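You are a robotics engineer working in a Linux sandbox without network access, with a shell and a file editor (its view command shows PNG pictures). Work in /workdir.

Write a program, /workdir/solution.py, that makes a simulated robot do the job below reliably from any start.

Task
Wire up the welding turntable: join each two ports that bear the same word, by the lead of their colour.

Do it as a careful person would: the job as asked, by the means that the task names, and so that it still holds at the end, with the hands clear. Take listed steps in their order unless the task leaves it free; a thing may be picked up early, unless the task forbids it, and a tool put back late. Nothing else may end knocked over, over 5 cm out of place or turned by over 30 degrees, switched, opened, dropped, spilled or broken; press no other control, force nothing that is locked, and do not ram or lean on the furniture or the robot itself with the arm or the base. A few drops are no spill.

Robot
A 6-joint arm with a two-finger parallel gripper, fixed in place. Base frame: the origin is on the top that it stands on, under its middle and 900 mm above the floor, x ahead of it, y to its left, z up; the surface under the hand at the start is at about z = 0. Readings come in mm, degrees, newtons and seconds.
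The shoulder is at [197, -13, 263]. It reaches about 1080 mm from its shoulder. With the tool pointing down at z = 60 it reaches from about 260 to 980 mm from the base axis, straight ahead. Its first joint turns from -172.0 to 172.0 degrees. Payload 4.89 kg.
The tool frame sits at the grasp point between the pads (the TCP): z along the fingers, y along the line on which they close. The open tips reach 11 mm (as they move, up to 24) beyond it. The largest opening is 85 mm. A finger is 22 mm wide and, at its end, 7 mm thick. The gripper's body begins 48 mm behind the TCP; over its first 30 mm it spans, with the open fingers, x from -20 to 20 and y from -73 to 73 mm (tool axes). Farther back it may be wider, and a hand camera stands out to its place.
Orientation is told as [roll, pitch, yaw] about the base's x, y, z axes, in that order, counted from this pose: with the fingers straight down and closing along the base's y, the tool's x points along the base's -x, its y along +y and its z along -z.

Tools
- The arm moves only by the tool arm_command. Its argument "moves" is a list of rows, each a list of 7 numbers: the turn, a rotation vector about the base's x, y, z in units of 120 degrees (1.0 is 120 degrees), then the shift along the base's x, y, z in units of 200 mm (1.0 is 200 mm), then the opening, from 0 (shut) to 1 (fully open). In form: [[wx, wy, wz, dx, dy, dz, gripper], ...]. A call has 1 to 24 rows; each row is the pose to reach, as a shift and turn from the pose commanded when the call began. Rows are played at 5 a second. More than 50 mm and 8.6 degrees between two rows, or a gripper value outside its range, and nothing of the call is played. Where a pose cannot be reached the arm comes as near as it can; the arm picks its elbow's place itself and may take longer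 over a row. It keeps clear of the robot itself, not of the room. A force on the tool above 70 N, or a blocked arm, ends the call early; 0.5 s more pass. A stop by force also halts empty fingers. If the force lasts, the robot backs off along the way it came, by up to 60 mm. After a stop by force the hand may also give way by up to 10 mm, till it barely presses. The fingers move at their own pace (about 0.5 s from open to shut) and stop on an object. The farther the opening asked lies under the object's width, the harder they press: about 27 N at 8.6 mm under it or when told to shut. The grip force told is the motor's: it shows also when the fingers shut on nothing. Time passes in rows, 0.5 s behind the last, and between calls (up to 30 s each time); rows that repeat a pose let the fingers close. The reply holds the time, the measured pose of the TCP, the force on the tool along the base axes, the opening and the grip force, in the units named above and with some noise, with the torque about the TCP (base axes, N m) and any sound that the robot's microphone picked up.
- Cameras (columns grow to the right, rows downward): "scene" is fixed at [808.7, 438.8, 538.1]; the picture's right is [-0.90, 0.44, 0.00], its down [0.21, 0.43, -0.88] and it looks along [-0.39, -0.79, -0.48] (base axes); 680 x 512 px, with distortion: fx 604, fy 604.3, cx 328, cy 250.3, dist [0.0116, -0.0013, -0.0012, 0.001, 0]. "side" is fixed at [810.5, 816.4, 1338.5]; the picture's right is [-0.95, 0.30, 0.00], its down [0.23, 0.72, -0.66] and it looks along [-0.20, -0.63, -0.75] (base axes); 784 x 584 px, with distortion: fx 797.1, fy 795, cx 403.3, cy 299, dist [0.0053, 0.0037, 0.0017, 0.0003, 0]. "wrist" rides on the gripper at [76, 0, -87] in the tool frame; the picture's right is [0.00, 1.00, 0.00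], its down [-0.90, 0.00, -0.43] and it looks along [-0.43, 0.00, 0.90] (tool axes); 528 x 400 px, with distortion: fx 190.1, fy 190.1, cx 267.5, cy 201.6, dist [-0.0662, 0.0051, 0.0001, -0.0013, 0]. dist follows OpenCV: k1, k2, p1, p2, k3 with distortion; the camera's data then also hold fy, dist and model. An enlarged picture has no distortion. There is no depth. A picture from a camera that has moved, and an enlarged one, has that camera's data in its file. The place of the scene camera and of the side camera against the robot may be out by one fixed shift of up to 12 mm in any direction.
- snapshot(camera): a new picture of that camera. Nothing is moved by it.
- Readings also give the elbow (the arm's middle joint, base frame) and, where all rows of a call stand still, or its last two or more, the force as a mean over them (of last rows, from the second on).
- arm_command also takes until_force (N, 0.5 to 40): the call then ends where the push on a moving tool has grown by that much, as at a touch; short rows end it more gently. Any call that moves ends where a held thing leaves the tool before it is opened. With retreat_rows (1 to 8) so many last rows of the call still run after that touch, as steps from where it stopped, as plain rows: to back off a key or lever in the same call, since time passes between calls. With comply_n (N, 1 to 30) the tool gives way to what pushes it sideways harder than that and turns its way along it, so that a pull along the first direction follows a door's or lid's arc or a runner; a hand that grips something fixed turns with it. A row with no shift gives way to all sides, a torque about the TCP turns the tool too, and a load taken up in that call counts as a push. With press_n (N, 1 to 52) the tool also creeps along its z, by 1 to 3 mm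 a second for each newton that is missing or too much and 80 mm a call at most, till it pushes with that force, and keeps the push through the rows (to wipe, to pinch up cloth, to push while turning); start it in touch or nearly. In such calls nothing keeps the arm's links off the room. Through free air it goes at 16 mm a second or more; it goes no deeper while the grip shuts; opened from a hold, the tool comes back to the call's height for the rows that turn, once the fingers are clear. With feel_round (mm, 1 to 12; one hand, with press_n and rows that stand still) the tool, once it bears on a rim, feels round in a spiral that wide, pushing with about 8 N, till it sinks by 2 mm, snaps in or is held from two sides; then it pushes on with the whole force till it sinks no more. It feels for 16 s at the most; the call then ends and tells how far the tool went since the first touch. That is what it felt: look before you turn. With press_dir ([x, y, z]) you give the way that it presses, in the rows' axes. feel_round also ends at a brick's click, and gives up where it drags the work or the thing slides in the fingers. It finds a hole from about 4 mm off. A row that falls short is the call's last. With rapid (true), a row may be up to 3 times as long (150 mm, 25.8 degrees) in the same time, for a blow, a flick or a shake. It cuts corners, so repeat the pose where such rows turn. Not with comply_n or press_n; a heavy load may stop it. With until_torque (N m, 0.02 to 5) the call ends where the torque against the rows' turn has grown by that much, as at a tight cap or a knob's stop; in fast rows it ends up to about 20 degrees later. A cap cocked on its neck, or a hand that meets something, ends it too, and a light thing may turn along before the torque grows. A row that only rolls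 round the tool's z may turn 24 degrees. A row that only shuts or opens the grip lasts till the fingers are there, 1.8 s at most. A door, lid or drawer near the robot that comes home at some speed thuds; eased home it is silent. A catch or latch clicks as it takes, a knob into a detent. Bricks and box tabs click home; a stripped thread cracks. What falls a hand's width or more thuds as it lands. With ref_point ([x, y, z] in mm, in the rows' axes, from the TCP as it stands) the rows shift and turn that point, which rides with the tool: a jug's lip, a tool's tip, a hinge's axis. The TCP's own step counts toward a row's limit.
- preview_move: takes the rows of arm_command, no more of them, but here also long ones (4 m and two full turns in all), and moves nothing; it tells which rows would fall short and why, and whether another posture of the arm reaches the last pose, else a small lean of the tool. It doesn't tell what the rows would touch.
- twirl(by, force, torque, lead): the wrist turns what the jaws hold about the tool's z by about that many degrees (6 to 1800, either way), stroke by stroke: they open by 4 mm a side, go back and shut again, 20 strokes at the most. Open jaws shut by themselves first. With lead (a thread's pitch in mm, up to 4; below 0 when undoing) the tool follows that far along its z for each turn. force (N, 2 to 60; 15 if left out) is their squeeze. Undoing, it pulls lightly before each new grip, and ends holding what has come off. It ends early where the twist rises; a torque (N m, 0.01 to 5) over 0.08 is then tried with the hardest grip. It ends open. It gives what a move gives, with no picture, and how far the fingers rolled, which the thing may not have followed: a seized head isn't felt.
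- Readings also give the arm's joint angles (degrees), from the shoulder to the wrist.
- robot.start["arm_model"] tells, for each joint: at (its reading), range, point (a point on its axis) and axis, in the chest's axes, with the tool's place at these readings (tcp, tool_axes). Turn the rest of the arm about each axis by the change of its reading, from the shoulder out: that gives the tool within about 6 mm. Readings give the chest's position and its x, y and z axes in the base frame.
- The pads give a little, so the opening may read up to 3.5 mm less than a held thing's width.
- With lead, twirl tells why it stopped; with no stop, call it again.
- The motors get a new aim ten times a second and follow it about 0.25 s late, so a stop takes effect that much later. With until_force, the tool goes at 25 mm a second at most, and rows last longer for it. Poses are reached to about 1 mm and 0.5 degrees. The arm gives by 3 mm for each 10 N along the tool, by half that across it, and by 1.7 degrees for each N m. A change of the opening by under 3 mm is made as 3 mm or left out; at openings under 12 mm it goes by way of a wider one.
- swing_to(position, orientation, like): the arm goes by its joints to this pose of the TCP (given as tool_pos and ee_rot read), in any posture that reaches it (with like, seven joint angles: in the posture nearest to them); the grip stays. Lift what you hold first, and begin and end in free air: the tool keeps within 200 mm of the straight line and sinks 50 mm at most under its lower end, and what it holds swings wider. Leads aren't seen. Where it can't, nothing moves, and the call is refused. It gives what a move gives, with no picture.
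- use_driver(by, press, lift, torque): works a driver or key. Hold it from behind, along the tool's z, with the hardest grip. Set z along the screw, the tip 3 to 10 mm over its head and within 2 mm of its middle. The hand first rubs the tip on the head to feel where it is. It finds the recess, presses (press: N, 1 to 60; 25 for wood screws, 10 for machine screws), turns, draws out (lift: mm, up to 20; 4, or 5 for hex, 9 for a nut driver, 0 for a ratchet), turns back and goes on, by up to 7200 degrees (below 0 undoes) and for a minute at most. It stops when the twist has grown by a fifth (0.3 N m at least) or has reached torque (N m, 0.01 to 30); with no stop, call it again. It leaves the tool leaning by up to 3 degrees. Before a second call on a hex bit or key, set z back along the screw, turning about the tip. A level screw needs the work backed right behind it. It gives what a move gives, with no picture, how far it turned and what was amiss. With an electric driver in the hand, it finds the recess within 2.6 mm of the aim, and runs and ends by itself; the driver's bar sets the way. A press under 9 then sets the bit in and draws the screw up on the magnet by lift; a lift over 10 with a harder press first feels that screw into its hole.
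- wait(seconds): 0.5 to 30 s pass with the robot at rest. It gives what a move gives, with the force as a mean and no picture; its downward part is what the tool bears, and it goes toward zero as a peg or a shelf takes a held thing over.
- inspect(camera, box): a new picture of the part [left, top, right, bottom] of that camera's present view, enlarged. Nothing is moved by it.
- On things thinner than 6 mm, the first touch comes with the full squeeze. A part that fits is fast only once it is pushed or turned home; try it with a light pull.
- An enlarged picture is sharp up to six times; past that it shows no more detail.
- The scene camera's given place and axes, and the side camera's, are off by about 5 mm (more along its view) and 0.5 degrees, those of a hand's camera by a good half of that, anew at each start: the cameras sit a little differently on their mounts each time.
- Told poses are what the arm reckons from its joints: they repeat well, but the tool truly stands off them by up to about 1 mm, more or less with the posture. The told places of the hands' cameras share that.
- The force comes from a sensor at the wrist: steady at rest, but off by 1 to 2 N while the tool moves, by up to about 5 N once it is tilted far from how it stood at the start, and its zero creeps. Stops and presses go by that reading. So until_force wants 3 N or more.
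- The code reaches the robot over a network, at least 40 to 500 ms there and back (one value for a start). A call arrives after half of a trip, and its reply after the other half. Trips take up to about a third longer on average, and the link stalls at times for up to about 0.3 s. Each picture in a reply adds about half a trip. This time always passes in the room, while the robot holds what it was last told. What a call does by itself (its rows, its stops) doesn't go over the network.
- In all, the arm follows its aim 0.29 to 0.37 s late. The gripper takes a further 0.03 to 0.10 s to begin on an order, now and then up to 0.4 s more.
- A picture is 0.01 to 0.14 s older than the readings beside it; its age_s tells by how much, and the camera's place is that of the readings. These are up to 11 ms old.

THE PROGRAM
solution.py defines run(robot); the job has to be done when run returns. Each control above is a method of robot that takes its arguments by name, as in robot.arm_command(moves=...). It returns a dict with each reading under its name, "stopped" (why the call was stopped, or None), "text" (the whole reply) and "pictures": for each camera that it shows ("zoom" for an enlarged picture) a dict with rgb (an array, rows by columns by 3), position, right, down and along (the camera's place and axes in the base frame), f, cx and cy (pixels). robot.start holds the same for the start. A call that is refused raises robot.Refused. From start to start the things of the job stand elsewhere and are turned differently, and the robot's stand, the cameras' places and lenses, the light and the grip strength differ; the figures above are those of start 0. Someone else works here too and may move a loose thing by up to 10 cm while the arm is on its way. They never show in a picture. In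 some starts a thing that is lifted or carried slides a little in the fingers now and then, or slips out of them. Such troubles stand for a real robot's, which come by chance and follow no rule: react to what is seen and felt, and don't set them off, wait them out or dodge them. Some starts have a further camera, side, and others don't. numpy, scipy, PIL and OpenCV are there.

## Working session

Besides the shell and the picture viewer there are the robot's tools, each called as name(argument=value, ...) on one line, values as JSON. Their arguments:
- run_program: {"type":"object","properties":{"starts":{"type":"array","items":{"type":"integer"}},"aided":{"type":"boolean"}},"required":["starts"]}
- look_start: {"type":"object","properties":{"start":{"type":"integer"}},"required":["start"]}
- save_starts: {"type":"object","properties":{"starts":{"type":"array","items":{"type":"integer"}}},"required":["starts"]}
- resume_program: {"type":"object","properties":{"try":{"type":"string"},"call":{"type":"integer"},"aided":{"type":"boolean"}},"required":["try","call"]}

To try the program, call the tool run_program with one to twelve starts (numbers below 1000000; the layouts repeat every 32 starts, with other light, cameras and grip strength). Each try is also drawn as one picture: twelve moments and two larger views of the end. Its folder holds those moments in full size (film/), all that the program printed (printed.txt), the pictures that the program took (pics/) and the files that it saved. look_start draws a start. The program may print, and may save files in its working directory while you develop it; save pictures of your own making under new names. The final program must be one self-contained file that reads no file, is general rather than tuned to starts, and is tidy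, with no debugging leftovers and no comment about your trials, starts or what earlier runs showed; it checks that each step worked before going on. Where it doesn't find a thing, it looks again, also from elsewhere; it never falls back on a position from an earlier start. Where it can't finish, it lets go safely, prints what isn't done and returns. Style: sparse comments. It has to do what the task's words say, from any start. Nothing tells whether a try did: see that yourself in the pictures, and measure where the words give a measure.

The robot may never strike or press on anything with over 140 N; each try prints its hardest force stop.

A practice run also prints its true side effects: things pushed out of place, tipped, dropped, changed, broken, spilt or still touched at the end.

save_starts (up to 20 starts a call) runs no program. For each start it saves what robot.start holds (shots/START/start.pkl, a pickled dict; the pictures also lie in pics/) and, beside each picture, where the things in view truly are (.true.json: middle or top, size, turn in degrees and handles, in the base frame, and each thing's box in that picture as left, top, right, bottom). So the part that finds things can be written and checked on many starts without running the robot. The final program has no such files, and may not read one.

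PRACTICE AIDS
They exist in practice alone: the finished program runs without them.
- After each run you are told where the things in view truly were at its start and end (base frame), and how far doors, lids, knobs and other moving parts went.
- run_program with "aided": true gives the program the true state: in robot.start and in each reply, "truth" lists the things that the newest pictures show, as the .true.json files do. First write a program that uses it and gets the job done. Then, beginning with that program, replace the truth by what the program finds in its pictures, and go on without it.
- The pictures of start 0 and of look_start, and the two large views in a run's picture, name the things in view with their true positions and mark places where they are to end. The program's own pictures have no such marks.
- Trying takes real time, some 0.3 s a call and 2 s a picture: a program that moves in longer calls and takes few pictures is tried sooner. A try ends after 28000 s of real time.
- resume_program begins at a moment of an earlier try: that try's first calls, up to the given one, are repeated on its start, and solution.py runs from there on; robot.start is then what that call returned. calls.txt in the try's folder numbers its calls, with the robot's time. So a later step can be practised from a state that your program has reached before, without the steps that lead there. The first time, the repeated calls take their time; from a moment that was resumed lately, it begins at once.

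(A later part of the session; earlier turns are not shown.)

run_program(starts=[2062,2065,2067,2068,2069,2070,2072,2073,2074,2075])

```text
start 2062: the program ran to its end; ended at 905 s after 384 calls; force stops 0; side effects: none; picture: runs/041_start2062/film.png
truly, at the start (base frame, mm): red lead middle [480.0, 311.0, 3.0]; red plug middle [658.0, 310.0, 7.0], turned -90.0 degrees; red plug middle [301.0, 311.0, 7.0], turned -90.0 degrees; yellow lead middle [445.0, 180.0, 3.0]; yellow plug middle [633.0, 163.0, 7.0], turned -95.0 degrees; yellow plug middle [257.0, 198.0, 7.0], turned -95.0 degrees; blue lead middle [493.0, 358.0, 3.0]; blue plug middle [682.0, 358.0, 7.0], turned -90.0 degrees; blue plug middle [304.0, 357.0, 7.0], turned -90.0 degrees; green lead middle [590.0, 241.0, 3.0]; green plug middle [779.0, 236.0, 7.0], turned -91.0 degrees; green plug middle [402.0, 245.0, 7.0], turned -91.0 degrees; vice jaw middle [80.0, 390.0, 70.0], slid to 0.0 (shut 0.0, open 80.0); vice screw bar middle [80.0, 465.0, 46.0], turned to -0.0 degrees (shut 0.0, open 200.0)
truly, at the end (base frame, mm): red lead middle [660.0, 235.0, 32.0]; red plug middle [746.0, 144.0, 40.0], turned -179.0 degrees; red plug middle [586.0, 144.0, 40.0], turned 0.0 degrees; yellow lead middle [600.0, 238.0, 28.0]; yellow plug middle [659.0, 134.0, 40.0], turned 180.0 degrees; yellow plug middle [538.0, 134.0, 40.0], turned -180.0 degrees; blue lead middle [395.0, 240.0, 27.0]; blue plug middle [442.0, 134.0, 40.0], turned -180.0 degrees; blue plug middle [360.0, 134.0, 40.0], turned 1.0 degrees; green lead middle [381.0, 225.0, 28.0]; green plug middle [490.0, 134.0, 40.0], turned -180.0 degrees; green plug middle [280.0, 134.0, 40.0], turned 1.0 degrees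; vice jaw middle [80.0, 390.0, 70.0], slid to 0.0 (shut 0.0, open 80.0); vice screw bar middle [80.0, 465.0, 46.0], turned to -0.0 degrees (shut 0.0, open 200.0); right workbench drawer middle [321.0, 205.0, -122.0], slid to 0.0 (shut 0.0, open 415.0)
truly, parts that move: vice jaw slides from 0 (shut) to 80 (open) mm: 0 at the start, 0 to 0 on the way, 0 at the end; vice screw bar turns from 0 (shut) to 200 (open) degrees: -0 at the start, -0 to -0 on the way, -0 at the end; right workbench drawer slides from 0 (shut) to 415 (open) mm: 0 at the start, 0 to 0 on the way, 0 at the end; left workbench drawer slides from 0 (shut) to 415 (open) mm: 0 at the start, 0 to 0 on the way, 0 at the end

start 2065: the program ran to its end; ended at 770 s after 310 calls; force stops 0; side effects: none; picture: runs/041_start2065/film.png
truly, at the start (base frame, mm): red lead middle [567.0, -123.0, 3.0]; red plug middle [693.0, -251.0, 7.0], turned -135.0 degrees; red plug middle [442.0, 4.0, 7.0], turned -135.0 degrees; yellow lead middle [437.0, -138.0, 3.0]; yellow plug middle [580.0, -262.0, 7.0], turned -131.0 degrees; yellow plug middle [294.0, -15.0, 7.0], turned -131.0 degrees; blue lead middle [602.0, -90.0, 3.0]; blue plug middle [735.0, -224.0, 7.0], turned -135.0 degrees; blue plug middle [468.0, 43.0, 7.0], turned -135.0 degrees; green lead middle [597.0, -245.0, 3.0]; green plug middle [734.0, -376.0, 7.0], turned -134.0 degrees; green plug middle [461.0, -114.0, 7.0], turned -134.0 degrees; vice jaw middle [332.0, 219.0, 70.0], slid to 0.0 (shut 0.0, open 80.0); vice screw bar middle [385.0, 272.0, 46.0], turned to -0.0 degrees (shut 0.0, open 200.0)
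truly, at the end (base frame, mm): red lead middle [633.0, -301.0, 29.0]; red plug middle [629.0, -426.0, 40.0], turned 136.0 degrees; red plug middle [516.0, -313.0, 40.0], turned -45.0 degrees; yellow lead middle [587.0, -251.0, 25.0]; yellow plug middle [560.0, -371.0, 40.0], turned 135.0 degrees; yellow plug middle [475.0, -286.0, 40.0], turned 89.0 degrees; blue lead middle [450.0, -110.0, 28.0]; blue plug middle [407.0, -218.0, 40.0], turned 135.0 degrees; blue plug middle [349.0, -160.0, 40.0], turned -45.0 degrees; green lead middle [427.0, -110.0, 27.0]; green plug middle [441.0, -252.0, 40.0], turned 135.0 degrees; green plug middle [292.0, -103.0, 40.0], turned -45.0 degrees; vice jaw middle [332.0, 219.0, 70.0], slid to 0.0 (shut 0.0, open 80.0); vice screw bar middle [385.0, 272.0, 46.0], turned to -0.0 degrees (shut 0.0, open 200.0); right workbench drawer middle [371.0, -83.0, -122.0], slid to 0.0 (shut 0.0, open 415.0)
truly, parts that move: vice jaw slides from 0 (shut) to 80 (open) mm: 0 at the start, 0 to 0 on the way, 0 at the end; vice screw bar turns from 0 (shut) to 200 (open) degrees: -0 at the start, -0 to -0 on the way, -0 at the end; right workbench drawer slides from 0 (shut) to 415 (open) mm: 0 at the start, 0 to 0 on the way, 0 at the end; left workbench drawer slides from 0 (shut) to 415 (open) mm: 0 at the start, 0 to 0 on the way, 0 at the end

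start 2067: the program ran to its end; ended at 746 s after 316 calls; force stops 0; side effects: none; picture: runs/041_start2067/film.png
truly, at the start (base frame, mm): red lead middle [648.0, 220.0, 4.0]; red plug middle [823.0, 257.0, 7.0], turned -81.0 degrees; red plug middle [477.0, 168.0, 12.0], turned -62.0 degrees; yellow lead middle [545.0, 169.0, 3.0]; yellow plug middle [734.0, 179.0, 7.0], turned -89.0 degrees; yellow plug middle [356.0, 160.0, 7.0], turned -88.0 degrees; blue lead middle [466.0, 333.0, 3.0]; blue plug middle [655.0, 339.0, 7.0], turned -88.0 degrees; blue plug middle [277.0, 326.0, 7.0], turned -88.0 degrees; green lead middle [439.0, 242.0, 3.0]; green plug middle [628.0, 247.0, 7.0], turned -88.0 degrees; green plug middle [250.0, 236.0, 7.0], turned -88.0 degrees; vice jaw middle [80.0, 390.0, 70.0], slid to 0.0 (shut 0.0, open 80.0); vice screw bar middle [80.0, 465.0, 46.0], turned to -0.0 degrees (shut 0.0, open 200.0)
truly, at the end (base frame, mm): red lead middle [660.0, 233.0, 25.0]; red plug middle [746.0, 144.0, 40.0], turned -180.0 degrees; red plug middle [586.0, 144.0, 40.0], turned 0.0 degrees; yellow lead middle [590.0, 237.0, 23.0]; yellow plug middle [659.0, 134.0, 40.0], turned -179.0 degrees; yellow plug middle [538.0, 134.0, 40.0], turned 0.0 degrees; blue lead middle [395.0, 240.0, 28.0]; blue plug middle [442.0, 134.0, 40.0], turned 179.0 degrees; blue plug middle [360.0, 134.0, 40.0], turned 1.0 degrees; green lead middle [381.0, 225.0, 28.0]; green plug middle [490.0, 134.0, 40.0], turned -179.0 degrees; green plug middle [280.0, 134.0, 40.0], turned 0.0 degrees; vice jaw middle [80.0, 390.0, 70.0], slid to 0.0 (shut 0.0, open 80.0); vice screw bar middle [80.0, 465.0, 46.0], turned to -0.0 degrees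 (shut 0.0, open 200.0); right workbench drawer middle [321.0, 205.0, -122.0], slid to 0.0 (shut 0.0, open 415.0)
truly, parts that move: vice jaw slides from 0 (shut) to 80 (open) mm: 0 at the start, 0 to 0 on the way, 0 at the end; vice screw bar turns from 0 (shut) to 200 (open) degrees: -0 at the start, -0 to -0 on the way, -0 at the end; right workbench drawer slides from 0 (shut) to 415 (open) mm: 0 at the start, 0 to 0 on the way, 0 at the end; left workbench drawer slides from 0 (shut) to 415 (open) mm: 0 at the start, 0 to 0 on the way, 0 at the end

start 2068: the program ran to its end; ended at 737 s after 327 calls; force stops 0; side effects: none; picture: runs/041_start2068/film.png
truly, at the start (base frame, mm): red lead middle [584.0, -156.0, 3.0]; red plug middle [708.0, -285.0, 7.0], turned -136.0 degrees; red plug middle [460.0, -27.0, 7.0], turned -136.0 degrees; yellow lead middle [541.0, -295.0, 3.0]; yellow plug middle [684.0, -419.0, 7.0], turned -131.0 degrees; yellow plug middle [399.0, -171.0, 7.0], turned -131.0 degrees; blue lead middle [635.0, -131.0, 3.0]; blue plug middle [765.0, -267.0, 7.0], turned -136.0 degrees; blue plug middle [504.0, 6.0, 7.0], turned -136.0 degrees; green lead middle [460.0, -145.0, 3.0]; green plug middle [600.0, -272.0, 7.0], turned -132.0 degrees; green plug middle [320.0, -18.0, 7.0], turned -132.0 degrees; vice jaw middle [333.0, 220.0, 70.0], slid to 0.0 (shut 0.0, open 80.0); vice screw bar middle [385.0, 272.0, 46.0], turned to -0.0 degrees (shut 0.0, open 200.0); right workbench drawer middle [372.0, -82.0, -122.0], slid to 0.0 (shut 0.0, open 415.0)
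truly, at the end (base frame, mm): red lead middle [633.0, -301.0, 28.0]; red plug middle [630.0, -425.0, 40.0], turned 135.0 degrees; red plug middle [516.0, -312.0, 40.0], turned -46.0 degrees; yellow lead middle [588.0, -251.0, 25.0]; yellow plug middle [561.0, -371.0, 40.0], turned -50.0 degrees; yellow plug middle [475.0, -286.0, 40.0], turned -44.0 degrees; blue lead middle [450.0, -110.0, 28.0]; blue plug middle [407.0, -218.0, 40.0], turned 134.0 degrees; blue plug middle [349.0, -160.0, 40.0], turned -45.0 degrees; green lead middle [428.0, -109.0, 27.0]; green plug middle [441.0, -252.0, 40.0], turned 135.0 degrees; green plug middle [293.0, -103.0, 40.0], turned -45.0 degrees; vice jaw middle [333.0, 220.0, 70.0], slid to 0.0 (shut 0.0, open 80.0); vice screw bar middle [385.0, 272.0, 46.0], turned to -0.0 degrees (shut 0.0, open 200.0); right workbench drawer middle [372.0, -82.0, -122.0], slid to 0.0 (shut 0.0, open 415.0)
truly, parts that move: vice jaw slides from 0 (shut) to 80 (open) mm: 0 at the start, 0 to 0 on the way, 0 at the end; vice screw bar turns from 0 (shut) to 200 (open) degrees: -0 at the start, -0 to -0 on the way, -0 at the end; right workbench drawer slides from 0 (shut) to 415 (open) mm: 0 at the start, 0 to 0 on the way, 0 at the end; left workbench drawer slides from 0 (shut) to 415 (open) mm: 0 at the start, 0 to 0 on the way, 0 at the end

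start 2069: the program ran to its end; ended at 742 s after 306 calls; force stops 0; side effects: none; picture: runs/041_start2069/film.png
truly, at the start (base frame, mm): red lead middle [425.0, 303.0, 3.0]; red plug middle [604.0, 303.0, 7.0], turned -90.0 degrees; red plug middle [247.0, 303.0, 7.0], turned -90.0 degrees; yellow lead middle [500.0, 203.0, 3.0]; yellow plug middle [688.0, 195.0, 7.0], turned -93.0 degrees; yellow plug middle [311.0, 212.0, 7.0], turned -93.0 degrees; blue lead middle [530.0, 360.0, 3.0]; blue plug middle [719.0, 367.0, 7.0], turned -88.0 degrees; blue plug middle [341.0, 352.0, 7.0], turned -88.0 degrees; green lead middle [365.0, 246.0, 3.0]; green plug middle [554.0, 261.0, 7.0], turned -85.0 degrees; green plug middle [177.0, 231.0, 7.0], turned -85.0 degrees
truly, at the end (base frame, mm): red lead middle [610.0, 234.0, 28.0]; red plug middle [696.0, 144.0, 40.0], turned -179.0 degrees; red plug middle [536.0, 144.0, 40.0], turned 0.0 degrees; yellow lead middle [542.0, 238.0, 25.0]; yellow plug middle [609.0, 134.0, 40.0], turned -180.0 degrees; yellow plug middle [488.0, 134.0, 40.0], turned 0.0 degrees; blue lead middle [346.0, 240.0, 28.0]; blue plug middle [392.0, 134.0, 40.0], turned 179.0 degrees; blue plug middle [310.0, 134.0, 40.0], turned 0.0 degrees; green lead middle [331.0, 225.0, 28.0]; green plug middle [440.0, 134.0, 40.0], turned -180.0 degrees; green plug middle [230.0, 134.0, 40.0], turned 0.0 degrees; vice jaw middle [30.0, 390.0, 70.0], slid to 0.0 (shut 0.0, open 80.0); vice screw bar middle [30.0, 465.0, 46.0], turned to -0.0 degrees (shut 0.0, open 200.0); right workbench drawer middle [271.0, 205.0, -122.0], slid to 0.0 (shut 0.0, open 415.0)
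truly, parts that move: right workbench drawer slides from 0 (shut) to 415 (open) mm: 0 at the start, 0 to 0 on the way, 0 at the end; left workbench drawer slides from 0 (shut) to 415 (open) mm: 0 at the start, 0 to 0 on the way, 0 at the end; vice jaw slides from 0 (shut) to 80 (open) mm: 0 at the start, 0 to 0 on the way, 0 at the end; vice screw bar turns from 0 (shut) to 200 (open) degrees: -0 at the start, -0 to -0 on the way, -0 at the end

start 2070: the program ran to its end; ended at 837 s after 343 calls; force stops 0; side effects: none; picture: runs/041_start2070/film.png
truly, at the start (base frame, mm): red lead middle [597.0, -176.0, 3.0]; red plug middle [720.0, -305.0, 7.0], turned -136.0 degrees; red plug middle [473.0, -47.0, 7.0], turned -136.0 degrees; yellow lead middle [440.0, -146.0, 3.0]; yellow plug middle [577.0, -277.0, 7.0], turned -134.0 degrees; yellow plug middle [304.0, -15.0, 7.0], turned -134.0 degrees; blue lead middle [595.0, -75.0, 3.0]; blue plug middle [726.0, -212.0, 7.0], turned -136.0 degrees; blue plug middle [464.0, 61.0, 7.0], turned -136.0 degrees; green lead middle [481.0, -247.0, 3.0]; green plug middle [623.0, -373.0, 7.0], turned -132.0 degrees; green plug middle [340.0, -122.0, 7.0], turned -132.0 degrees; hammer middle [198.0, -368.0, 16.0], turned -45.0 degrees
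truly, at the end (base frame, mm): red lead middle [633.0, -301.0, 28.0]; red plug middle [630.0, -425.0, 40.0], turned 135.0 degrees; red plug middle [516.0, -312.0, 40.0], turned -45.0 degrees; yellow lead middle [587.0, -250.0, 25.0]; yellow plug middle [561.0, -371.0, 40.0], turned 136.0 degrees; yellow plug middle [475.0, -286.0, 40.0], turned -45.0 degrees; blue lead middle [450.0, -110.0, 28.0]; blue plug middle [407.0, -218.0, 40.0], turned 134.0 degrees; blue plug middle [349.0, -160.0, 40.0], turned -44.0 degrees; green lead middle [428.0, -110.0, 28.0]; green plug middle [441.0, -252.0, 40.0], turned 135.0 degrees; green plug middle [293.0, -103.0, 40.0], turned -45.0 degrees; vice jaw middle [333.0, 220.0, 70.0], slid to 0.0 (shut 0.0, open 80.0); vice screw bar middle [385.0, 272.0, 46.0], turned to -0.0 degrees (shut 0.0, open 200.0); right workbench drawer middle [372.0, -82.0, -122.0], slid to 0.0 (shut 0.0, open 415.0)
truly, parts that move: right workbench drawer slides from 0 (shut) to 415 (open) mm: 0 at the start, 0 to 0 on the way, 0 at the end; left workbench drawer slides from 0 (shut) to 415 (open) mm: 0 at the start, 0 to 0 on the way, 0 at the end; vice jaw slides from 0 (shut) to 80 (open) mm: 0 at the start, 0 to 0 on the way, 0 at the end; vice screw bar turns from 0 (shut) to 200 (open) degrees: -0 at the start, -0 to -0 on the way, -0 at the end

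start 2072: the program ran to its end; ended at 810 s after 336 calls; force stops 0; side effects: none; picture: runs/041_start2072/film.png
truly, at the start (base frame, mm): red lead middle [551.0, -126.0, 3.0]; red plug middle [677.0, -253.0, 7.0], turned -135.0 degrees; red plug middle [424.0, 0.0, 7.0], turned -135.0 degrees; yellow lead middle [489.0, -229.0, 3.0]; yellow plug middle [630.0, -355.0, 7.0], turned -132.0 degrees; yellow plug middle [349.0, -102.0, 7.0], turned -132.0 degrees; blue lead middle [620.0, -109.0, 3.0]; blue plug middle [754.0, -242.0, 7.0], turned -135.0 degrees; blue plug middle [485.0, 24.0, 7.0], turned -135.0 degrees; green lead middle [542.0, -313.0, 3.0]; green plug middle [669.0, -454.0, 7.0], turned -138.0 degrees; green plug middle [416.0, -173.0, 7.0], turned -138.0 degrees; vice jaw middle [333.0, 220.0, 70.0], slid to 0.0 (shut 0.0, open 80.0); vice screw bar middle [385.0, 272.0, 46.0], turned to -0.0 degrees (shut 0.0, open 200.0)
truly, at the end (base frame, mm): red lead middle [633.0, -301.0, 28.0]; red plug middle [630.0, -425.0, 40.0], turned 136.0 degrees; red plug middle [516.0, -312.0, 40.0], turned -46.0 degrees; yellow lead middle [587.0, -250.0, 25.0]; yellow plug middle [561.0, -371.0, 40.0], turned 135.0 degrees; yellow plug middle [475.0, -285.0, 40.0], turned -43.0 degrees; blue lead middle [450.0, -110.0, 28.0]; blue plug middle [407.0, -218.0, 40.0], turned 134.0 degrees; blue plug middle [349.0, -160.0, 40.0], turned -45.0 degrees; green lead middle [428.0, -110.0, 27.0]; green plug middle [441.0, -252.0, 40.0], turned 135.0 degrees; green plug middle [293.0, -103.0, 40.0], turned -45.0 degrees; vice jaw middle [333.0, 220.0, 70.0], slid to 0.0 (shut 0.0, open 80.0); vice screw bar middle [385.0, 272.0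, 46.0], turned to -0.0 degrees (shut 0.0, open 200.0); right workbench drawer middle [372.0, -82.0, -122.0], slid to 0.0 (shut 0.0, open 415.0)
truly, parts that move: vice jaw slides from 0 (shut) to 80 (open) mm: 0 at the start, 0 to 0 on the way, 0 at the end; vice screw bar turns from 0 (shut) to 200 (open) degrees: -0 at the start, -0 to -0 on the way, -0 at the end; right workbench drawer slides from 0 (shut) to 415 (open) mm: 0 at the start, 0 to 0 on the way, 0 at the end; left workbench drawer slides from 0 (shut) to 415 (open) mm: 0 at the start, 0 to 0 on the way, 0 at the end

start 2073: the program ran to its end; ended at 762 s after 314 calls; force stops 0; side effects: none; picture: runs/041_start2073/film.png
truly, at the start (base frame, mm): red lead middle [537.0, 301.0, 3.0]; red plug middle [716.0, 304.0, 7.0], turned -89.0 degrees; red plug middle [359.0, 298.0, 7.0], turned -89.0 degrees; yellow lead middle [608.0, 184.0, 3.0]; yellow plug middle [797.0, 178.0, 7.0], turned -95.0 degrees; yellow plug middle [420.0, 174.0, 7.0], turned -84.0 degrees; blue lead middle [426.0, 321.0, 3.0]; blue plug middle [614.0, 342.0, 7.0], turned -84.0 degrees; blue plug middle [238.0, 300.0, 7.0], turned -84.0 degrees; green lead middle [459.0, 220.0, 3.0]; green plug middle [647.0, 233.0, 7.0], turned -91.0 degrees; green plug middle [273.0, 189.0, 7.0], turned -80.0 degrees; hammer middle [400.0, -120.0, 16.0], turned 0.0 degrees; ear defenders middle [950.0, -120.0, 41.0], turned -90.0 degrees
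truly, at the end (base frame, mm): red lead middle [660.0, 235.0, 28.0]; red plug middle [746.0, 144.0, 40.0], turned -179.0 degrees; red plug middle [586.0, 144.0, 40.0], turned 0.0 degrees; yellow lead middle [592.0, 238.0, 25.0]; yellow plug middle [659.0, 134.0, 40.0], turned -179.0 degrees; yellow plug middle [538.0, 134.0, 40.0], turned 0.0 degrees; blue lead middle [396.0, 240.0, 28.0]; blue plug middle [442.0, 134.0, 40.0], turned 180.0 degrees; blue plug middle [360.0, 134.0, 40.0], turned 0.0 degrees; green lead middle [380.0, 225.0, 28.0]; green plug middle [490.0, 134.0, 40.0], turned -180.0 degrees; green plug middle [280.0, 134.0, 40.0], turned 0.0 degrees; vice jaw middle [80.0, 390.0, 70.0], slid to 0.0 (shut 0.0, open 80.0); vice screw bar middle [80.0, 465.0, 46.0], turned to -0.0 degrees (shut 0.0, open 200.0); right workbench drawer middle [321.0, 205.0, -122.0], slid to 0.0 (shut 0.0, open 415.0)
truly, parts that move: right workbench drawer slides from 0 (shut) to 415 (open) mm: 0 at the start, 0 to 0 on the way, 0 at the end; vice jaw slides from 0 (shut) to 80 (open) mm: 0 at the start, 0 to 0 on the way, 0 at the end; vice screw bar turns from 0 (shut) to 200 (open) degrees: -0 at the start, -0 to -0 on the way, -0 at the end; left workbench drawer slides from 0 (shut) to 415 (open) mm: 0 at the start, 0 to 0 on the way, 0 at the end

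start 2074: the program ran to its end; ended at 835 s after 361 calls; force stops 0; side effects: none; picture: runs/041_start2074/film.png
truly, at the start (base frame, mm): red lead middle [534.0, -62.0, 3.0]; red plug middle [658.0, -191.0, 7.0], turned -136.0 degrees; red plug middle [410.0, 68.0, 7.0], turned -137.0 degrees; yellow lead middle [475.0, -241.0, 3.0]; yellow plug middle [616.0, -367.0, 7.0], turned -132.0 degrees; yellow plug middle [334.0, -115.0, 7.0], turned -132.0 degrees; blue lead middle [634.0, -124.0, 3.0]; blue plug middle [763.0, -262.0, 7.0], turned -134.0 degrees; blue plug middle [533.0, 35.0, 7.0], turned -154.0 degrees; green lead middle [556.0, -196.0, 3.0]; green plug middle [689.0, -331.0, 7.0], turned -135.0 degrees; green plug middle [423.0, -62.0, 7.0], turned -135.0 degrees; hammer middle [198.0, -368.0, 16.0], turned -45.0 degrees
truly, at the end (base frame, mm): red lead middle [633.0, -301.0, 28.0]; red plug middle [630.0, -425.0, 40.0], turned 135.0 degrees; red plug middle [516.0, -312.0, 40.0], turned -45.0 degrees; yellow lead middle [587.0, -250.0, 25.0]; yellow plug middle [561.0, -371.0, 40.0], turned 135.0 degrees; yellow plug middle [475.0, -286.0, 40.0], turned -45.0 degrees; blue lead middle [450.0, -110.0, 28.0]; blue plug middle [407.0, -218.0, 40.0], turned 134.0 degrees; blue plug middle [349.0, -160.0, 40.0], turned -44.0 degrees; green lead middle [428.0, -110.0, 28.0]; green plug middle [441.0, -252.0, 40.0], turned 135.0 degrees; green plug middle [293.0, -103.0, 40.0], turned -45.0 degrees; vice jaw middle [333.0, 220.0, 70.0], slid to 0.0 (shut 0.0, open 80.0); vice screw bar middle [385.0, 272.0, 46.0], turned to -0.0 degrees (shut 0.0, open 200.0); right workbench drawer middle [372.0, -82.0, -122.0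], slid to 0.0 (shut 0.0, open 415.0)
truly, parts that move: right workbench drawer slides from 0 (shut) to 415 (open) mm: 0 at the start, 0 to 0 on the way, 0 at the end; left workbench drawer slides from 0 (shut) to 415 (open) mm: 0 at the start, 0 to 0 on the way, 0 at the end; vice jaw slides from 0 (shut) to 80 (open) mm: 0 at the start, 0 to 0 on the way, 0 at the end; vice screw bar turns from 0 (shut) to 200 (open) degrees: -0 at the start, -0 to -0 on the way, -0 at the end

start 2075: the program ran to its end; ended at 771 s after 324 calls; force stops 0; side effects: none; picture: runs/041_start2075/film.png
truly, at the start (base frame, mm): red lead middle [571.0, -299.0, 5.0]; red plug middle [716.0, -402.0, 7.0], turned -128.0 degrees; red plug middle [415.0, -215.0, 12.0], turned -114.0 degrees; yellow lead middle [492.0, -249.0, 3.0]; yellow plug middle [611.0, -395.0, 7.0], turned -140.0 degrees; yellow plug middle [371.0, -104.0, 7.0], turned -137.0 degrees; blue lead middle [542.0, -86.0, 3.0]; blue plug middle [683.0, -212.0, 7.0], turned -132.0 degrees; blue plug middle [401.0, 40.0, 7.0], turned -132.0 degrees; green lead middle [540.0, -168.0, 3.0]; green plug middle [672.0, -303.0, 7.0], turned -136.0 degrees; green plug middle [409.0, -32.0, 7.0], turned -136.0 degrees; vice jaw middle [333.0, 220.0, 70.0], slid to 0.0 (shut 0.0, open 80.0); vice screw bar middle [385.0, 272.0, 46.0], turned to -0.0 degrees (shut 0.0, open 200.0)
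truly, at the end (base frame, mm): red lead middle [631.0, -300.0, 25.0]; red plug middle [630.0, -425.0, 40.0], turned 136.0 degrees; red plug middle [516.0, -312.0, 40.0], turned -44.0 degrees; yellow lead middle [599.0, -270.0, 33.0]; yellow plug middle [561.0, -371.0, 40.0], turned 135.0 degrees; yellow plug middle [475.0, -285.0, 40.0], turned 135.0 degrees; blue lead middle [450.0, -110.0, 28.0]; blue plug middle [407.0, -218.0, 40.0], turned 135.0 degrees; blue plug middle [349.0, -160.0, 40.0], turned -44.0 degrees; green lead middle [428.0, -110.0, 28.0]; green plug middle [441.0, -252.0, 40.0], turned 135.0 degrees; green plug middle [293.0, -103.0, 40.0], turned -45.0 degrees; vice jaw middle [333.0, 220.0, 70.0], slid to 0.0 (shut 0.0, open 80.0); vice screw bar middle [385.0, 272.0, 46.0], turned to -0.0 degrees (shut 0.0, open 200.0); right workbench drawer middle [372.0, -82.0, -122.0], slid to 0.0 (shut 0.0, open 415.0)
truly, parts that move: vice jaw slides from 0 (shut) to 80 (open) mm: 0 at the start, 0 to 0 on the way, 0 at the end; vice screw bar turns from 0 (shut) to 200 (open) degrees: -0 at the start, -0 to -0 on the way, -0 at the end; right workbench drawer slides from 0 (shut) to 415 (open) mm: 0 at the start, 0 to 0 on the way, 0 at the end; left workbench drawer slides from 0 (shut) to 415 (open) mm: 0 at the start, 0 to 0 on the way, 0 at the end
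```

run_program(starts=[2076,2077,2078,2079,2051,2056,2063,2064,2066,2071])

```text
start 2076: the program ran to its end; ended at 794 s after 351 calls; force stops 0; side effects: none; picture: runs/042_start2076/film.png
truly, at the start (base frame, mm): red lead middle [645.0, -215.0, 3.0]; red plug middle [763.0, -350.0, 7.0], turned -139.0 degrees; red plug middle [526.0, -82.0, 7.0], turned -137.0 degrees; yellow lead middle [538.0, -302.0, 5.0]; yellow plug middle [669.0, -438.0, 7.0], turned -140.0 degrees; yellow plug middle [400.0, -172.0, 8.0], turned -140.0 degrees; blue lead middle [544.0, -86.0, 3.0]; blue plug middle [682.0, -215.0, 7.0], turned -133.0 degrees; blue plug middle [406.0, 43.0, 7.0], turned -133.0 degrees; green lead middle [462.0, -220.0, 3.0]; green plug middle [580.0, -367.0, 7.0], turned -139.0 degrees; green plug middle [344.0, -73.0, 7.0], turned -139.0 degrees; hammer middle [198.0, -368.0, 16.0], turned -45.0 degrees
truly, at the end (base frame, mm): red lead middle [632.0, -301.0, 27.0]; red plug middle [629.0, -426.0, 40.0], turned 137.0 degrees; red plug middle [516.0, -313.0, 40.0], turned -45.0 degrees; yellow lead middle [594.0, -260.0, 29.0]; yellow plug middle [560.0, -371.0, 40.0], turned -45.0 degrees; yellow plug middle [475.0, -286.0, 40.0], turned -45.0 degrees; blue lead middle [448.0, -109.0, 26.0]; blue plug middle [407.0, -218.0, 40.0], turned 134.0 degrees; blue plug middle [349.0, -160.0, 40.0], turned -44.0 degrees; green lead middle [430.0, -112.0, 27.0]; green plug middle [441.0, -252.0, 40.0], turned 136.0 degrees; green plug middle [292.0, -104.0, 40.0], turned -45.0 degrees; vice jaw middle [332.0, 219.0, 70.0], slid to 0.0 (shut 0.0, open 80.0); vice screw bar middle [385.0, 272.0, 46.0], turned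 to -0.0 degrees (shut 0.0, open 200.0); right workbench drawer middle [371.0, -83.0, -122.0], slid to 0.0 (shut 0.0, open 415.0)
truly, parts that move: right workbench drawer slides from 0 (shut) to 415 (open) mm: 0 at the start, 0 to 0 on the way, 0 at the end; vice jaw slides from 0 (shut) to 80 (open) mm: 0 at the start, 0 to 0 on the way, 0 at the end; vice screw bar turns from 0 (shut) to 200 (open) degrees: -0 at the start, -0 to -0 on the way, -0 at the end; left workbench drawer slides from 0 (shut) to 415 (open) mm: 0 at the start, 0 to 0 on the way, 0 at the end

start 2077: the program ran to its end; ended at 725 s after 326 calls; force stops 0; side effects: none; picture: runs/042_start2077/film.png
truly, at the start (base frame, mm): red lead middle [544.0, 298.0, 3.0]; red plug middle [723.0, 299.0, 7.0], turned -90.0 degrees; red plug middle [365.0, 296.0, 7.0], turned -90.0 degrees; yellow lead middle [389.0, 170.0, 3.0]; yellow plug middle [578.0, 168.0, 7.0], turned -91.0 degrees; yellow plug middle [200.0, 173.0, 7.0], turned -91.0 degrees; blue lead middle [478.0, 351.0, 3.0]; blue plug middle [667.0, 349.0, 7.0], turned -90.0 degrees; blue plug middle [289.0, 352.0, 7.0], turned -90.0 degrees; green lead middle [449.0, 262.0, 3.0]; green plug middle [637.0, 274.0, 7.0], turned -86.0 degrees; green plug middle [260.0, 250.0, 7.0], turned -86.0 degrees; vice screw bar middle [80.0, 465.0, 46.0], turned to -0.0 degrees (shut 0.0, open 200.0); vice jaw middle [80.0, 390.0, 70.0], slid to 0.0 (shut 0.0, open 80.0)
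truly, at the end (base frame, mm): red lead middle [660.0, 234.0, 28.0]; red plug middle [746.0, 144.0, 40.0], turned -179.0 degrees; red plug middle [586.0, 144.0, 40.0], turned 0.0 degrees; yellow lead middle [591.0, 238.0, 25.0]; yellow plug middle [659.0, 134.0, 40.0], turned -180.0 degrees; yellow plug middle [538.0, 134.0, 40.0], turned 1.0 degrees; blue lead middle [396.0, 240.0, 28.0]; blue plug middle [442.0, 134.0, 40.0], turned 180.0 degrees; blue plug middle [360.0, 134.0, 40.0], turned 1.0 degrees; green lead middle [380.0, 225.0, 27.0]; green plug middle [490.0, 134.0, 40.0], turned -180.0 degrees; green plug middle [280.0, 134.0, 40.0], turned 0.0 degrees; vice jaw middle [80.0, 390.0, 70.0], slid to 0.0 (shut 0.0, open 80.0); vice screw bar middle [80.0, 465.0, 46.0], turned to -0.0 degrees (shut 0.0, open 200.0); right workbench drawer middle [321.0, 205.0, -122.0], slid to 0.0 (shut 0.0, open 415.0)
truly, parts that move: vice screw bar turns from 0 (shut) to 200 (open) degrees: -0 at the start, -0 to -0 on the way, -0 at the end; vice jaw slides from 0 (shut) to 80 (open) mm: 0 at the start, 0 to 0 on the way, 0 at the end; right workbench drawer slides from 0 (shut) to 415 (open) mm: 0 at the start, 0 to 0 on the way, 0 at the end; left workbench drawer slides from 0 (shut) to 415 (open) mm: 0 at the start, 0 to 0 on the way, 0 at the end

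start 2078: the program ran to its end; ended at 837 s after 351 calls; force stops 0; side effects: none; picture: runs/042_start2078/film.png
truly, at the start (base frame, mm): red lead middle [347.0, 271.0, 5.0]; red plug middle [520.0, 317.0, 7.0], turned -77.0 degrees; red plug middle [172.0, 232.0, 7.0], turned -82.0 degrees; yellow lead middle [359.0, 167.0, 3.0]; yellow plug middle [548.0, 175.0, 7.0], turned -88.0 degrees; yellow plug middle [170.0, 159.0, 7.0], turned -88.0 degrees; blue lead middle [498.0, 335.0, 3.0]; blue plug middle [687.0, 319.0, 7.0], turned -94.0 degrees; blue plug middle [310.0, 348.0, 7.0], turned -94.0 degrees; green lead middle [441.0, 283.0, 3.0]; green plug middle [627.0, 275.0, 7.0], turned -86.0 degrees; green plug middle [254.0, 295.0, 7.0], turned -88.0 degrees; vice jaw middle [30.0, 390.0, 70.0], slid to 0.0 (shut 0.0, open 80.0); vice screw bar middle [30.0, 465.0, 46.0], turned to -0.0 degrees (shut 0.0, open 200.0)
truly, at the end (base frame, mm): red lead middle [607.0, 233.0, 29.0]; red plug middle [696.0, 144.0, 40.0], turned -179.0 degrees; red plug middle [536.0, 144.0, 40.0], turned 0.0 degrees; yellow lead middle [542.0, 238.0, 25.0]; yellow plug middle [609.0, 134.0, 40.0], turned -180.0 degrees; yellow plug middle [488.0, 134.0, 40.0], turned 2.0 degrees; blue lead middle [346.0, 240.0, 28.0]; blue plug middle [392.0, 134.0, 40.0], turned 180.0 degrees; blue plug middle [310.0, 134.0, 40.0], turned 0.0 degrees; green lead middle [331.0, 225.0, 28.0]; green plug middle [440.0, 134.0, 40.0], turned -180.0 degrees; green plug middle [230.0, 134.0, 40.0], turned 0.0 degrees; vice jaw middle [30.0, 390.0, 70.0], slid to 0.0 (shut 0.0, open 80.0); vice screw bar middle [30.0, 465.0, 46.0], turned to -0.0 degrees (shut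 0.0, open 200.0); right workbench drawer middle [271.0, 205.0, -122.0], slid to 0.0 (shut 0.0, open 415.0)
truly, parts that move: vice jaw slides from 0 (shut) to 80 (open) mm: 0 at the start, 0 to 0 on the way, 0 at the end; vice screw bar turns from 0 (shut) to 200 (open) degrees: -0 at the start, -0 to -0 on the way, -0 at the end; right workbench drawer slides from 0 (shut) to 415 (open) mm: 0 at the start, 0 to 0 on the way, 0 at the end; left workbench drawer slides from 0 (shut) to 415 (open) mm: 0 at the start, 0 to 0 on the way, 0 at the end

start 2079: the program ran to its end; ended at 762 s after 309 calls; force stops 0; side effects: none; picture: runs/042_start2079/film.png
truly, at the start (base frame, mm): red lead middle [566.0, -122.0, 3.0]; red plug middle [694.0, -247.0, 7.0], turned -134.0 degrees; red plug middle [437.0, 2.0, 7.0], turned -134.0 degrees; yellow lead middle [517.0, -253.0, 3.0]; yellow plug middle [647.0, -390.0, 7.0], turned -136.0 degrees; yellow plug middle [387.0, -116.0, 7.0], turned -136.0 degrees; blue lead middle [614.0, -88.0, 3.0]; blue plug middle [745.0, -224.0, 7.0], turned -136.0 degrees; blue plug middle [482.0, 48.0, 7.0], turned -136.0 degrees; green lead middle [467.0, -113.0, 3.0]; green plug middle [583.0, -262.0, 7.0], turned -142.0 degrees; green plug middle [350.0, 36.0, 7.0], turned -142.0 degrees; vice jaw middle [333.0, 220.0, 70.0], slid to 0.0 (shut 0.0, open 80.0); vice screw bar middle [385.0, 272.0, 46.0], turned to -0.0 degrees (shut 0.0, open 200.0)
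truly, at the end (base frame, mm): red lead middle [633.0, -301.0, 28.0]; red plug middle [630.0, -425.0, 40.0], turned 135.0 degrees; red plug middle [516.0, -312.0, 40.0], turned -44.0 degrees; yellow lead middle [587.0, -250.0, 25.0]; yellow plug middle [561.0, -371.0, 40.0], turned 136.0 degrees; yellow plug middle [475.0, -285.0, 40.0], turned -45.0 degrees; blue lead middle [450.0, -110.0, 28.0]; blue plug middle [407.0, -218.0, 40.0], turned 134.0 degrees; blue plug middle [349.0, -160.0, 40.0], turned -45.0 degrees; green lead middle [428.0, -109.0, 28.0]; green plug middle [441.0, -252.0, 40.0], turned 135.0 degrees; green plug middle [293.0, -103.0, 40.0], turned -44.0 degrees; vice jaw middle [333.0, 220.0, 70.0], slid to 0.0 (shut 0.0, open 80.0); vice screw bar middle [385.0, 272.0, 46.0], turned to -0.0 degrees (shut 0.0, open 200.0); right workbench drawer middle [372.0, -82.0, -122.0], slid to 0.0 (shut 0.0, open 415.0)
truly, parts that move: vice jaw slides from 0 (shut) to 80 (open) mm: 0 at the start, 0 to 0 on the way, 0 at the end; vice screw bar turns from 0 (shut) to 200 (open) degrees: -0 at the start, -0 to -0 on the way, -0 at the end; right workbench drawer slides from 0 (shut) to 415 (open) mm: 0 at the start, 0 to 0 on the way, 0 at the end; left workbench drawer slides from 0 (shut) to 415 (open) mm: 0 at the start, 0 to 0 on the way, 0 at the end

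start 2051: the program ran to its end; ended at 1022 s after 412 calls; force stops 0; side effects: none; picture: runs/042_start2051/film.png
truly, at the start (base frame, mm): red lead middle [591.0, -163.0, 3.0]; red plug middle [719.0, -288.0, 7.0], turned -134.0 degrees; red plug middle [463.0, -38.0, 7.0], turned -134.0 degrees; yellow lead middle [415.0, -172.0, 3.0]; yellow plug middle [531.0, -318.0, 7.0], turned -136.0 degrees; yellow plug middle [296.0, -27.0, 7.0], turned -134.0 degrees; blue lead middle [614.0, -103.0, 3.0]; blue plug middle [738.0, -245.0, 7.0], turned -139.0 degrees; blue plug middle [489.0, 39.0, 7.0], turned -139.0 degrees; green lead middle [509.0, -253.0, 5.0]; green plug middle [661.0, -366.0, 7.0], turned -126.0 degrees; green plug middle [352.0, -150.0, 8.0], turned -127.0 degrees; hammer middle [198.0, -368.0, 16.0], turned -45.0 degrees
truly, at the end (base frame, mm): red lead middle [633.0, -301.0, 28.0]; red plug middle [630.0, -425.0, 40.0], turned 136.0 degrees; red plug middle [516.0, -312.0, 40.0], turned -45.0 degrees; yellow lead middle [591.0, -254.0, 28.0]; yellow plug middle [561.0, -371.0, 40.0], turned -45.0 degrees; yellow plug middle [475.0, -286.0, 40.0], turned -45.0 degrees; blue lead middle [449.0, -109.0, 29.0]; blue plug middle [407.0, -218.0, 40.0], turned 135.0 degrees; blue plug middle [349.0, -160.0, 40.0], turned -44.0 degrees; green lead middle [430.0, -110.0, 26.0]; green plug middle [441.0, -252.0, 40.0], turned 135.0 degrees; green plug middle [293.0, -103.0, 40.0], turned 134.0 degrees; vice jaw middle [333.0, 220.0, 70.0], slid to 0.0 (shut 0.0, open 80.0); vice screw bar middle [385.0, 272.0, 46.0], turned to -0.0 degrees (shut 0.0, open 200.0); right workbench drawer middle [372.0, -82.0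, -122.0], slid to 0.0 (shut 0.0, open 415.0)
truly, parts that move: right workbench drawer slides from 0 (shut) to 415 (open) mm: 0 at the start, 0 to 0 on the way, 0 at the end; left workbench drawer slides from 0 (shut) to 415 (open) mm: 0 at the start, 0 to 0 on the way, 0 at the end; vice jaw slides from 0 (shut) to 80 (open) mm: 0 at the start, 0 to 0 on the way, 0 at the end; vice screw bar turns from 0 (shut) to 200 (open) degrees: -0 at the start, -0 to -0 on the way, -0 at the end

start 2056: the program ran to its end; ended at 923 s after 370 calls; force stops 0; side effects: none; picture: runs/042_start2056/film.png
truly, at the start (base frame, mm): red lead middle [345.0, 313.0, 3.0]; red plug middle [523.0, 307.0, 7.0], turned -92.0 degrees; red plug middle [166.0, 318.0, 7.0], turned -92.0 degrees; yellow lead middle [361.0, 197.0, 3.0]; yellow plug middle [546.0, 188.0, 7.0], turned -84.0 degrees; yellow plug middle [176.0, 233.0, 7.0], turned -99.0 degrees; blue lead middle [510.0, 347.0, 3.0]; blue plug middle [699.0, 334.0, 7.0], turned -94.0 degrees; blue plug middle [322.0, 359.0, 7.0], turned -94.0 degrees; green lead middle [451.0, 223.0, 5.0]; green plug middle [638.0, 222.0, 7.0], turned -101.0 degrees; green plug middle [276.0, 163.0, 8.0], turned -68.0 degrees; hammer middle [350.0, -120.0, 16.0], turned 0.0 degrees
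truly, at the end (base frame, mm): red lead middle [610.0, 234.0, 28.0]; red plug middle [696.0, 144.0, 40.0], turned -179.0 degrees; red plug middle [536.0, 144.0, 40.0], turned 0.0 degrees; yellow lead middle [534.0, 235.0, 24.0]; yellow plug middle [609.0, 134.0, 40.0], turned -179.0 degrees; yellow plug middle [488.0, 134.0, 40.0], turned 0.0 degrees; blue lead middle [346.0, 240.0, 28.0]; blue plug middle [392.0, 134.0, 40.0], turned 180.0 degrees; blue plug middle [310.0, 134.0, 40.0], turned 1.0 degrees; green lead middle [323.0, 220.0, 24.0]; green plug middle [440.0, 134.0, 40.0], turned -180.0 degrees; green plug middle [230.0, 134.0, 40.0], turned 0.0 degrees; vice jaw middle [30.0, 390.0, 70.0], slid to 0.0 (shut 0.0, open 80.0); vice screw bar middle [30.0, 465.0, 46.0], turned to -0.0 degrees (shut 0.0, open 200.0); right workbench drawer middle [271.0, 205.0, -122.0], slid to 0.0 (shut 0.0, open 415.0)
truly, parts that move: right workbench drawer slides from 0 (shut) to 415 (open) mm: 0 at the start, 0 to 0 on the way, 0 at the end; vice jaw slides from 0 (shut) to 80 (open) mm: 0 at the start, 0 to 0 on the way, 0 at the end; vice screw bar turns from 0 (shut) to 200 (open) degrees: -0 at the start, -0 to -0 on the way, -0 at the end; left workbench drawer slides from 0 (shut) to 415 (open) mm: 0 at the start, 0 to 0 on the way, 0 at the end

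start 2063: the program ran to its end; ended at 828 s after 346 calls; force stops 0; side effects: none; picture: runs/042_start2063/film.png
truly, at the start (base frame, mm): red lead middle [570.0, -152.0, 3.0]; red plug middle [694.0, -281.0, 7.0], turned -136.0 degrees; red plug middle [446.0, -23.0, 7.0], turned -136.0 degrees; yellow lead middle [423.0, -213.0, 5.0]; yellow plug middle [580.0, -312.0, 8.0], turned -119.0 degrees; yellow plug middle [282.0, -88.0, 8.0], turned -129.0 degrees; blue lead middle [552.0, -74.0, 3.0]; blue plug middle [682.0, -210.0, 7.0], turned -136.0 degrees; blue plug middle [421.0, 63.0, 7.0], turned -136.0 degrees; green lead middle [533.0, -320.0, 5.0]; green plug middle [685.0, -431.0, 7.0], turned -124.0 degrees; green plug middle [395.0, -191.0, 12.0], turned -128.0 degrees
truly, at the end (base frame, mm): red lead middle [633.0, -301.0, 28.0]; red plug middle [630.0, -425.0, 40.0], turned 135.0 degrees; red plug middle [516.0, -312.0, 40.0], turned -45.0 degrees; yellow lead middle [577.0, -245.0, 25.0]; yellow plug middle [561.0, -371.0, 40.0], turned -55.0 degrees; yellow plug middle [475.0, -285.0, 40.0], turned -44.0 degrees; blue lead middle [450.0, -110.0, 27.0]; blue plug middle [407.0, -218.0, 40.0], turned 135.0 degrees; blue plug middle [349.0, -160.0, 40.0], turned -44.0 degrees; green lead middle [426.0, -109.0, 25.0]; green plug middle [441.0, -252.0, 40.0], turned 135.0 degrees; green plug middle [293.0, -103.0, 40.0], turned -44.0 degrees; vice jaw middle [333.0, 220.0, 70.0], slid to 0.0 (shut 0.0, open 80.0); vice screw bar middle [385.0, 272.0, 46.0], turned to -0.0 degrees (shut 0.0, open 200.0); right workbench drawer middle [372.0, -82.0, -122.0], slid to 0.0 (shut 0.0, open 415.0)
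truly, parts that move: right workbench drawer slides from 0 (shut) to 415 (open) mm: 0 at the start, 0 to 0 on the way, 0 at the end; left workbench drawer slides from 0 (shut) to 415 (open) mm: 0 at the start, 0 to 0 on the way, 0 at the end; vice jaw slides from 0 (shut) to 80 (open) mm: 0 at the start, 0 to 0 on the way, 0 at the end; vice screw bar turns from 0 (shut) to 200 (open) degrees: -0 at the start, -0 to -0 on the way, -0 at the end

start 2064: the program ran to its end; ended at 882 s after 343 calls; force stops 0; side effects: none; picture: runs/042_start2064/film.png
truly, at the start (base frame, mm): red lead middle [533.0, 276.0, 5.0]; red plug middle [711.0, 291.0, 7.0], turned -89.0 degrees; red plug middle [360.0, 236.0, 8.0], turned -76.0 degrees; yellow lead middle [557.0, 221.0, 3.0]; yellow plug middle [746.0, 221.0, 7.0], turned -90.0 degrees; yellow plug middle [368.0, 221.0, 7.0], turned -88.0 degrees; blue lead middle [462.0, 354.0, 3.0]; blue plug middle [651.0, 338.0, 7.0], turned -95.0 degrees; blue plug middle [274.0, 370.0, 7.0], turned -95.0 degrees; green lead middle [391.0, 281.0, 3.0]; green plug middle [575.0, 241.0, 7.0], turned -102.0 degrees; green plug middle [206.0, 320.0, 7.0], turned -102.0 degrees; vice screw bar middle [30.0, 465.0, 46.0], turned to -0.0 degrees (shut 0.0, open 200.0); vice jaw middle [30.0, 390.0, 70.0], slid to 0.0 (shut 0.0, open 80.0)
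truly, at the end (base frame, mm): red lead middle [610.0, 234.0, 28.0]; red plug middle [696.0, 144.0, 40.0], turned -179.0 degrees; red plug middle [536.0, 144.0, 40.0], turned 0.0 degrees; yellow lead middle [542.0, 238.0, 25.0]; yellow plug middle [609.0, 134.0, 40.0], turned -179.0 degrees; yellow plug middle [488.0, 134.0, 40.0], turned 1.0 degrees; blue lead middle [346.0, 240.0, 28.0]; blue plug middle [392.0, 134.0, 40.0], turned 180.0 degrees; blue plug middle [310.0, 134.0, 40.0], turned 0.0 degrees; green lead middle [331.0, 225.0, 28.0]; green plug middle [440.0, 134.0, 40.0], turned -180.0 degrees; green plug middle [230.0, 134.0, 40.0], turned 0.0 degrees; vice jaw middle [30.0, 390.0, 70.0], slid to 0.0 (shut 0.0, open 80.0); vice screw bar middle [30.0, 465.0, 46.0], turned to -0.0 degrees (shut 0.0, open 200.0); right workbench drawer middle [271.0, 205.0, -122.0], slid to 0.0 (shut 0.0, open 415.0)
truly, parts that move: vice screw bar turns from 0 (shut) to 200 (open) degrees: -0 at the start, -0 to -0 on the way, -0 at the end; vice jaw slides from 0 (shut) to 80 (open) mm: 0 at the start, 0 to 0 on the way, 0 at the end; right workbench drawer slides from 0 (shut) to 415 (open) mm: 0 at the start, 0 to 0 on the way, 0 at the end; left workbench drawer slides from 0 (shut) to 415 (open) mm: 0 at the start, 0 to 0 on the way, 0 at the end

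start 2066: the program ran to its end; ended at 955 s after 364 calls; force stops 0; side effects: none; picture: runs/042_start2066/film.png
truly, at the start (base frame, mm): red lead middle [497.0, 302.0, 3.0]; red plug middle [676.0, 303.0, 7.0], turned -90.0 degrees; red plug middle [318.0, 301.0, 7.0], turned -90.0 degrees; yellow lead middle [453.0, 192.0, 3.0]; yellow plug middle [642.0, 196.0, 7.0], turned -89.0 degrees; yellow plug middle [264.0, 188.0, 7.0], turned -89.0 degrees; blue lead middle [502.0, 354.0, 3.0]; blue plug middle [691.0, 364.0, 7.0], turned -87.0 degrees; blue plug middle [314.0, 345.0, 7.0], turned -87.0 degrees; green lead middle [349.0, 160.0, 3.0]; green plug middle [537.0, 145.0, 7.0], turned -95.0 degrees; green plug middle [160.0, 175.0, 7.0], turned -95.0 degrees; hammer middle [350.0, -120.0, 16.0], turned 0.0 degrees
truly, at the end (base frame, mm): red lead middle [610.0, 235.0, 28.0]; red plug middle [696.0, 144.0, 40.0], turned -179.0 degrees; red plug middle [536.0, 144.0, 40.0], turned 1.0 degrees; yellow lead middle [542.0, 238.0, 25.0]; yellow plug middle [609.0, 134.0, 40.0], turned -179.0 degrees; yellow plug middle [488.0, 134.0, 40.0], turned 0.0 degrees; blue lead middle [346.0, 241.0, 29.0]; blue plug middle [392.0, 134.0, 40.0], turned -180.0 degrees; blue plug middle [310.0, 134.0, 40.0], turned 0.0 degrees; green lead middle [336.0, 224.0, 30.0]; green plug middle [440.0, 134.0, 40.0], turned 0.0 degrees; green plug middle [230.0, 134.0, 40.0], turned -1.0 degrees; vice jaw middle [30.0, 390.0, 70.0], slid to 0.0 (shut 0.0, open 80.0); vice screw bar middle [30.0, 465.0, 46.0], turned to -0.0 degrees (shut 0.0, open 200.0); right workbench drawer middle [271.0, 205.0, -122.0], slid to 0.0 (shut 0.0, open 415.0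)
truly, parts that move: right workbench drawer slides from 0 (shut) to 415 (open) mm: 0 at the start, 0 to 0 on the way, 0 at the end; left workbench drawer slides from 0 (shut) to 415 (open) mm: 0 at the start, 0 to 0 on the way, 0 at the end; vice jaw slides from 0 (shut) to 80 (open) mm: 0 at the start, 0 to 0 on the way, 0 at the end; vice screw bar turns from 0 (shut) to 200 (open) degrees: -0 at the start, -0 to -0 on the way, -0 at the end

start 2071: the program ran to its end; ended at 1158 s after 441 calls; force stops 0; side effects: none; picture: runs/042_start2071/film.png
truly, at the start (base frame, mm): red lead middle [390.0, 276.0, 3.0]; red plug middle [569.0, 277.0, 7.0], turned -90.0 degrees; red plug middle [211.0, 274.0, 7.0], turned -90.0 degrees; yellow lead middle [514.0, 189.0, 3.0]; yellow plug middle [703.0, 188.0, 7.0], turned -90.0 degrees; yellow plug middle [325.0, 191.0, 7.0], turned -90.0 degrees; blue lead middle [495.0, 353.0, 3.0]; blue plug middle [684.0, 360.0, 7.0], turned -88.0 degrees; blue plug middle [306.0, 346.0, 7.0], turned -88.0 degrees; green lead middle [533.0, 291.0, 3.0]; green plug middle [721.0, 315.0, 7.0], turned -83.0 degrees; green plug middle [346.0, 266.0, 8.0], turned -84.0 degrees; vice jaw middle [80.0, 390.0, 70.0], slid to 0.0 (shut 0.0, open 80.0); vice screw bar middle [80.0, 465.0, 46.0], turned to -0.0 degrees (shut 0.0, open 200.0)
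truly, at the end (base frame, mm): red lead middle [675.0, 233.0, 32.0]; red plug middle [746.0, 144.0, 40.0], turned -178.0 degrees; red plug middle [586.0, 144.0, 40.0], turned 180.0 degrees; yellow lead middle [592.0, 238.0, 25.0]; yellow plug middle [659.0, 134.0, 40.0], turned -179.0 degrees; yellow plug middle [538.0, 134.0, 40.0], turned 1.0 degrees; blue lead middle [396.0, 240.0, 24.0]; blue plug middle [442.0, 134.0, 40.0], turned -180.0 degrees; blue plug middle [360.0, 134.0, 40.0], turned 1.0 degrees; green lead middle [382.0, 226.0, 31.0]; green plug middle [490.0, 134.0, 40.0], turned 180.0 degrees; green plug middle [280.0, 134.0, 40.0], turned 0.0 degrees; vice jaw middle [80.0, 390.0, 70.0], slid to 0.0 (shut 0.0, open 80.0); vice screw bar middle [80.0, 465.0, 46.0], turned to -0.0 degrees (shut 0.0, open 200.0); right workbench drawer middle [321.0, 205.0, -122.0], slid to 0.0 (shut 0.0, open 415.0)
truly, parts that move: vice jaw slides from 0 (shut) to 80 (open) mm: 0 at the start, 0 to 0 on the way, 0 at the end; vice screw bar turns from 0 (shut) to 200 (open) degrees: -0 at the start, -0 to -0 on the way, -0 at the end; right workbench drawer slides from 0 (shut) to 415 (open) mm: 0 at the start, 0 to 0 on the way, 0 at the end; left workbench drawer slides from 0 (shut) to 415 (open) mm: 0 at the start, 0 to 0 on the way, 0 at the end
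```

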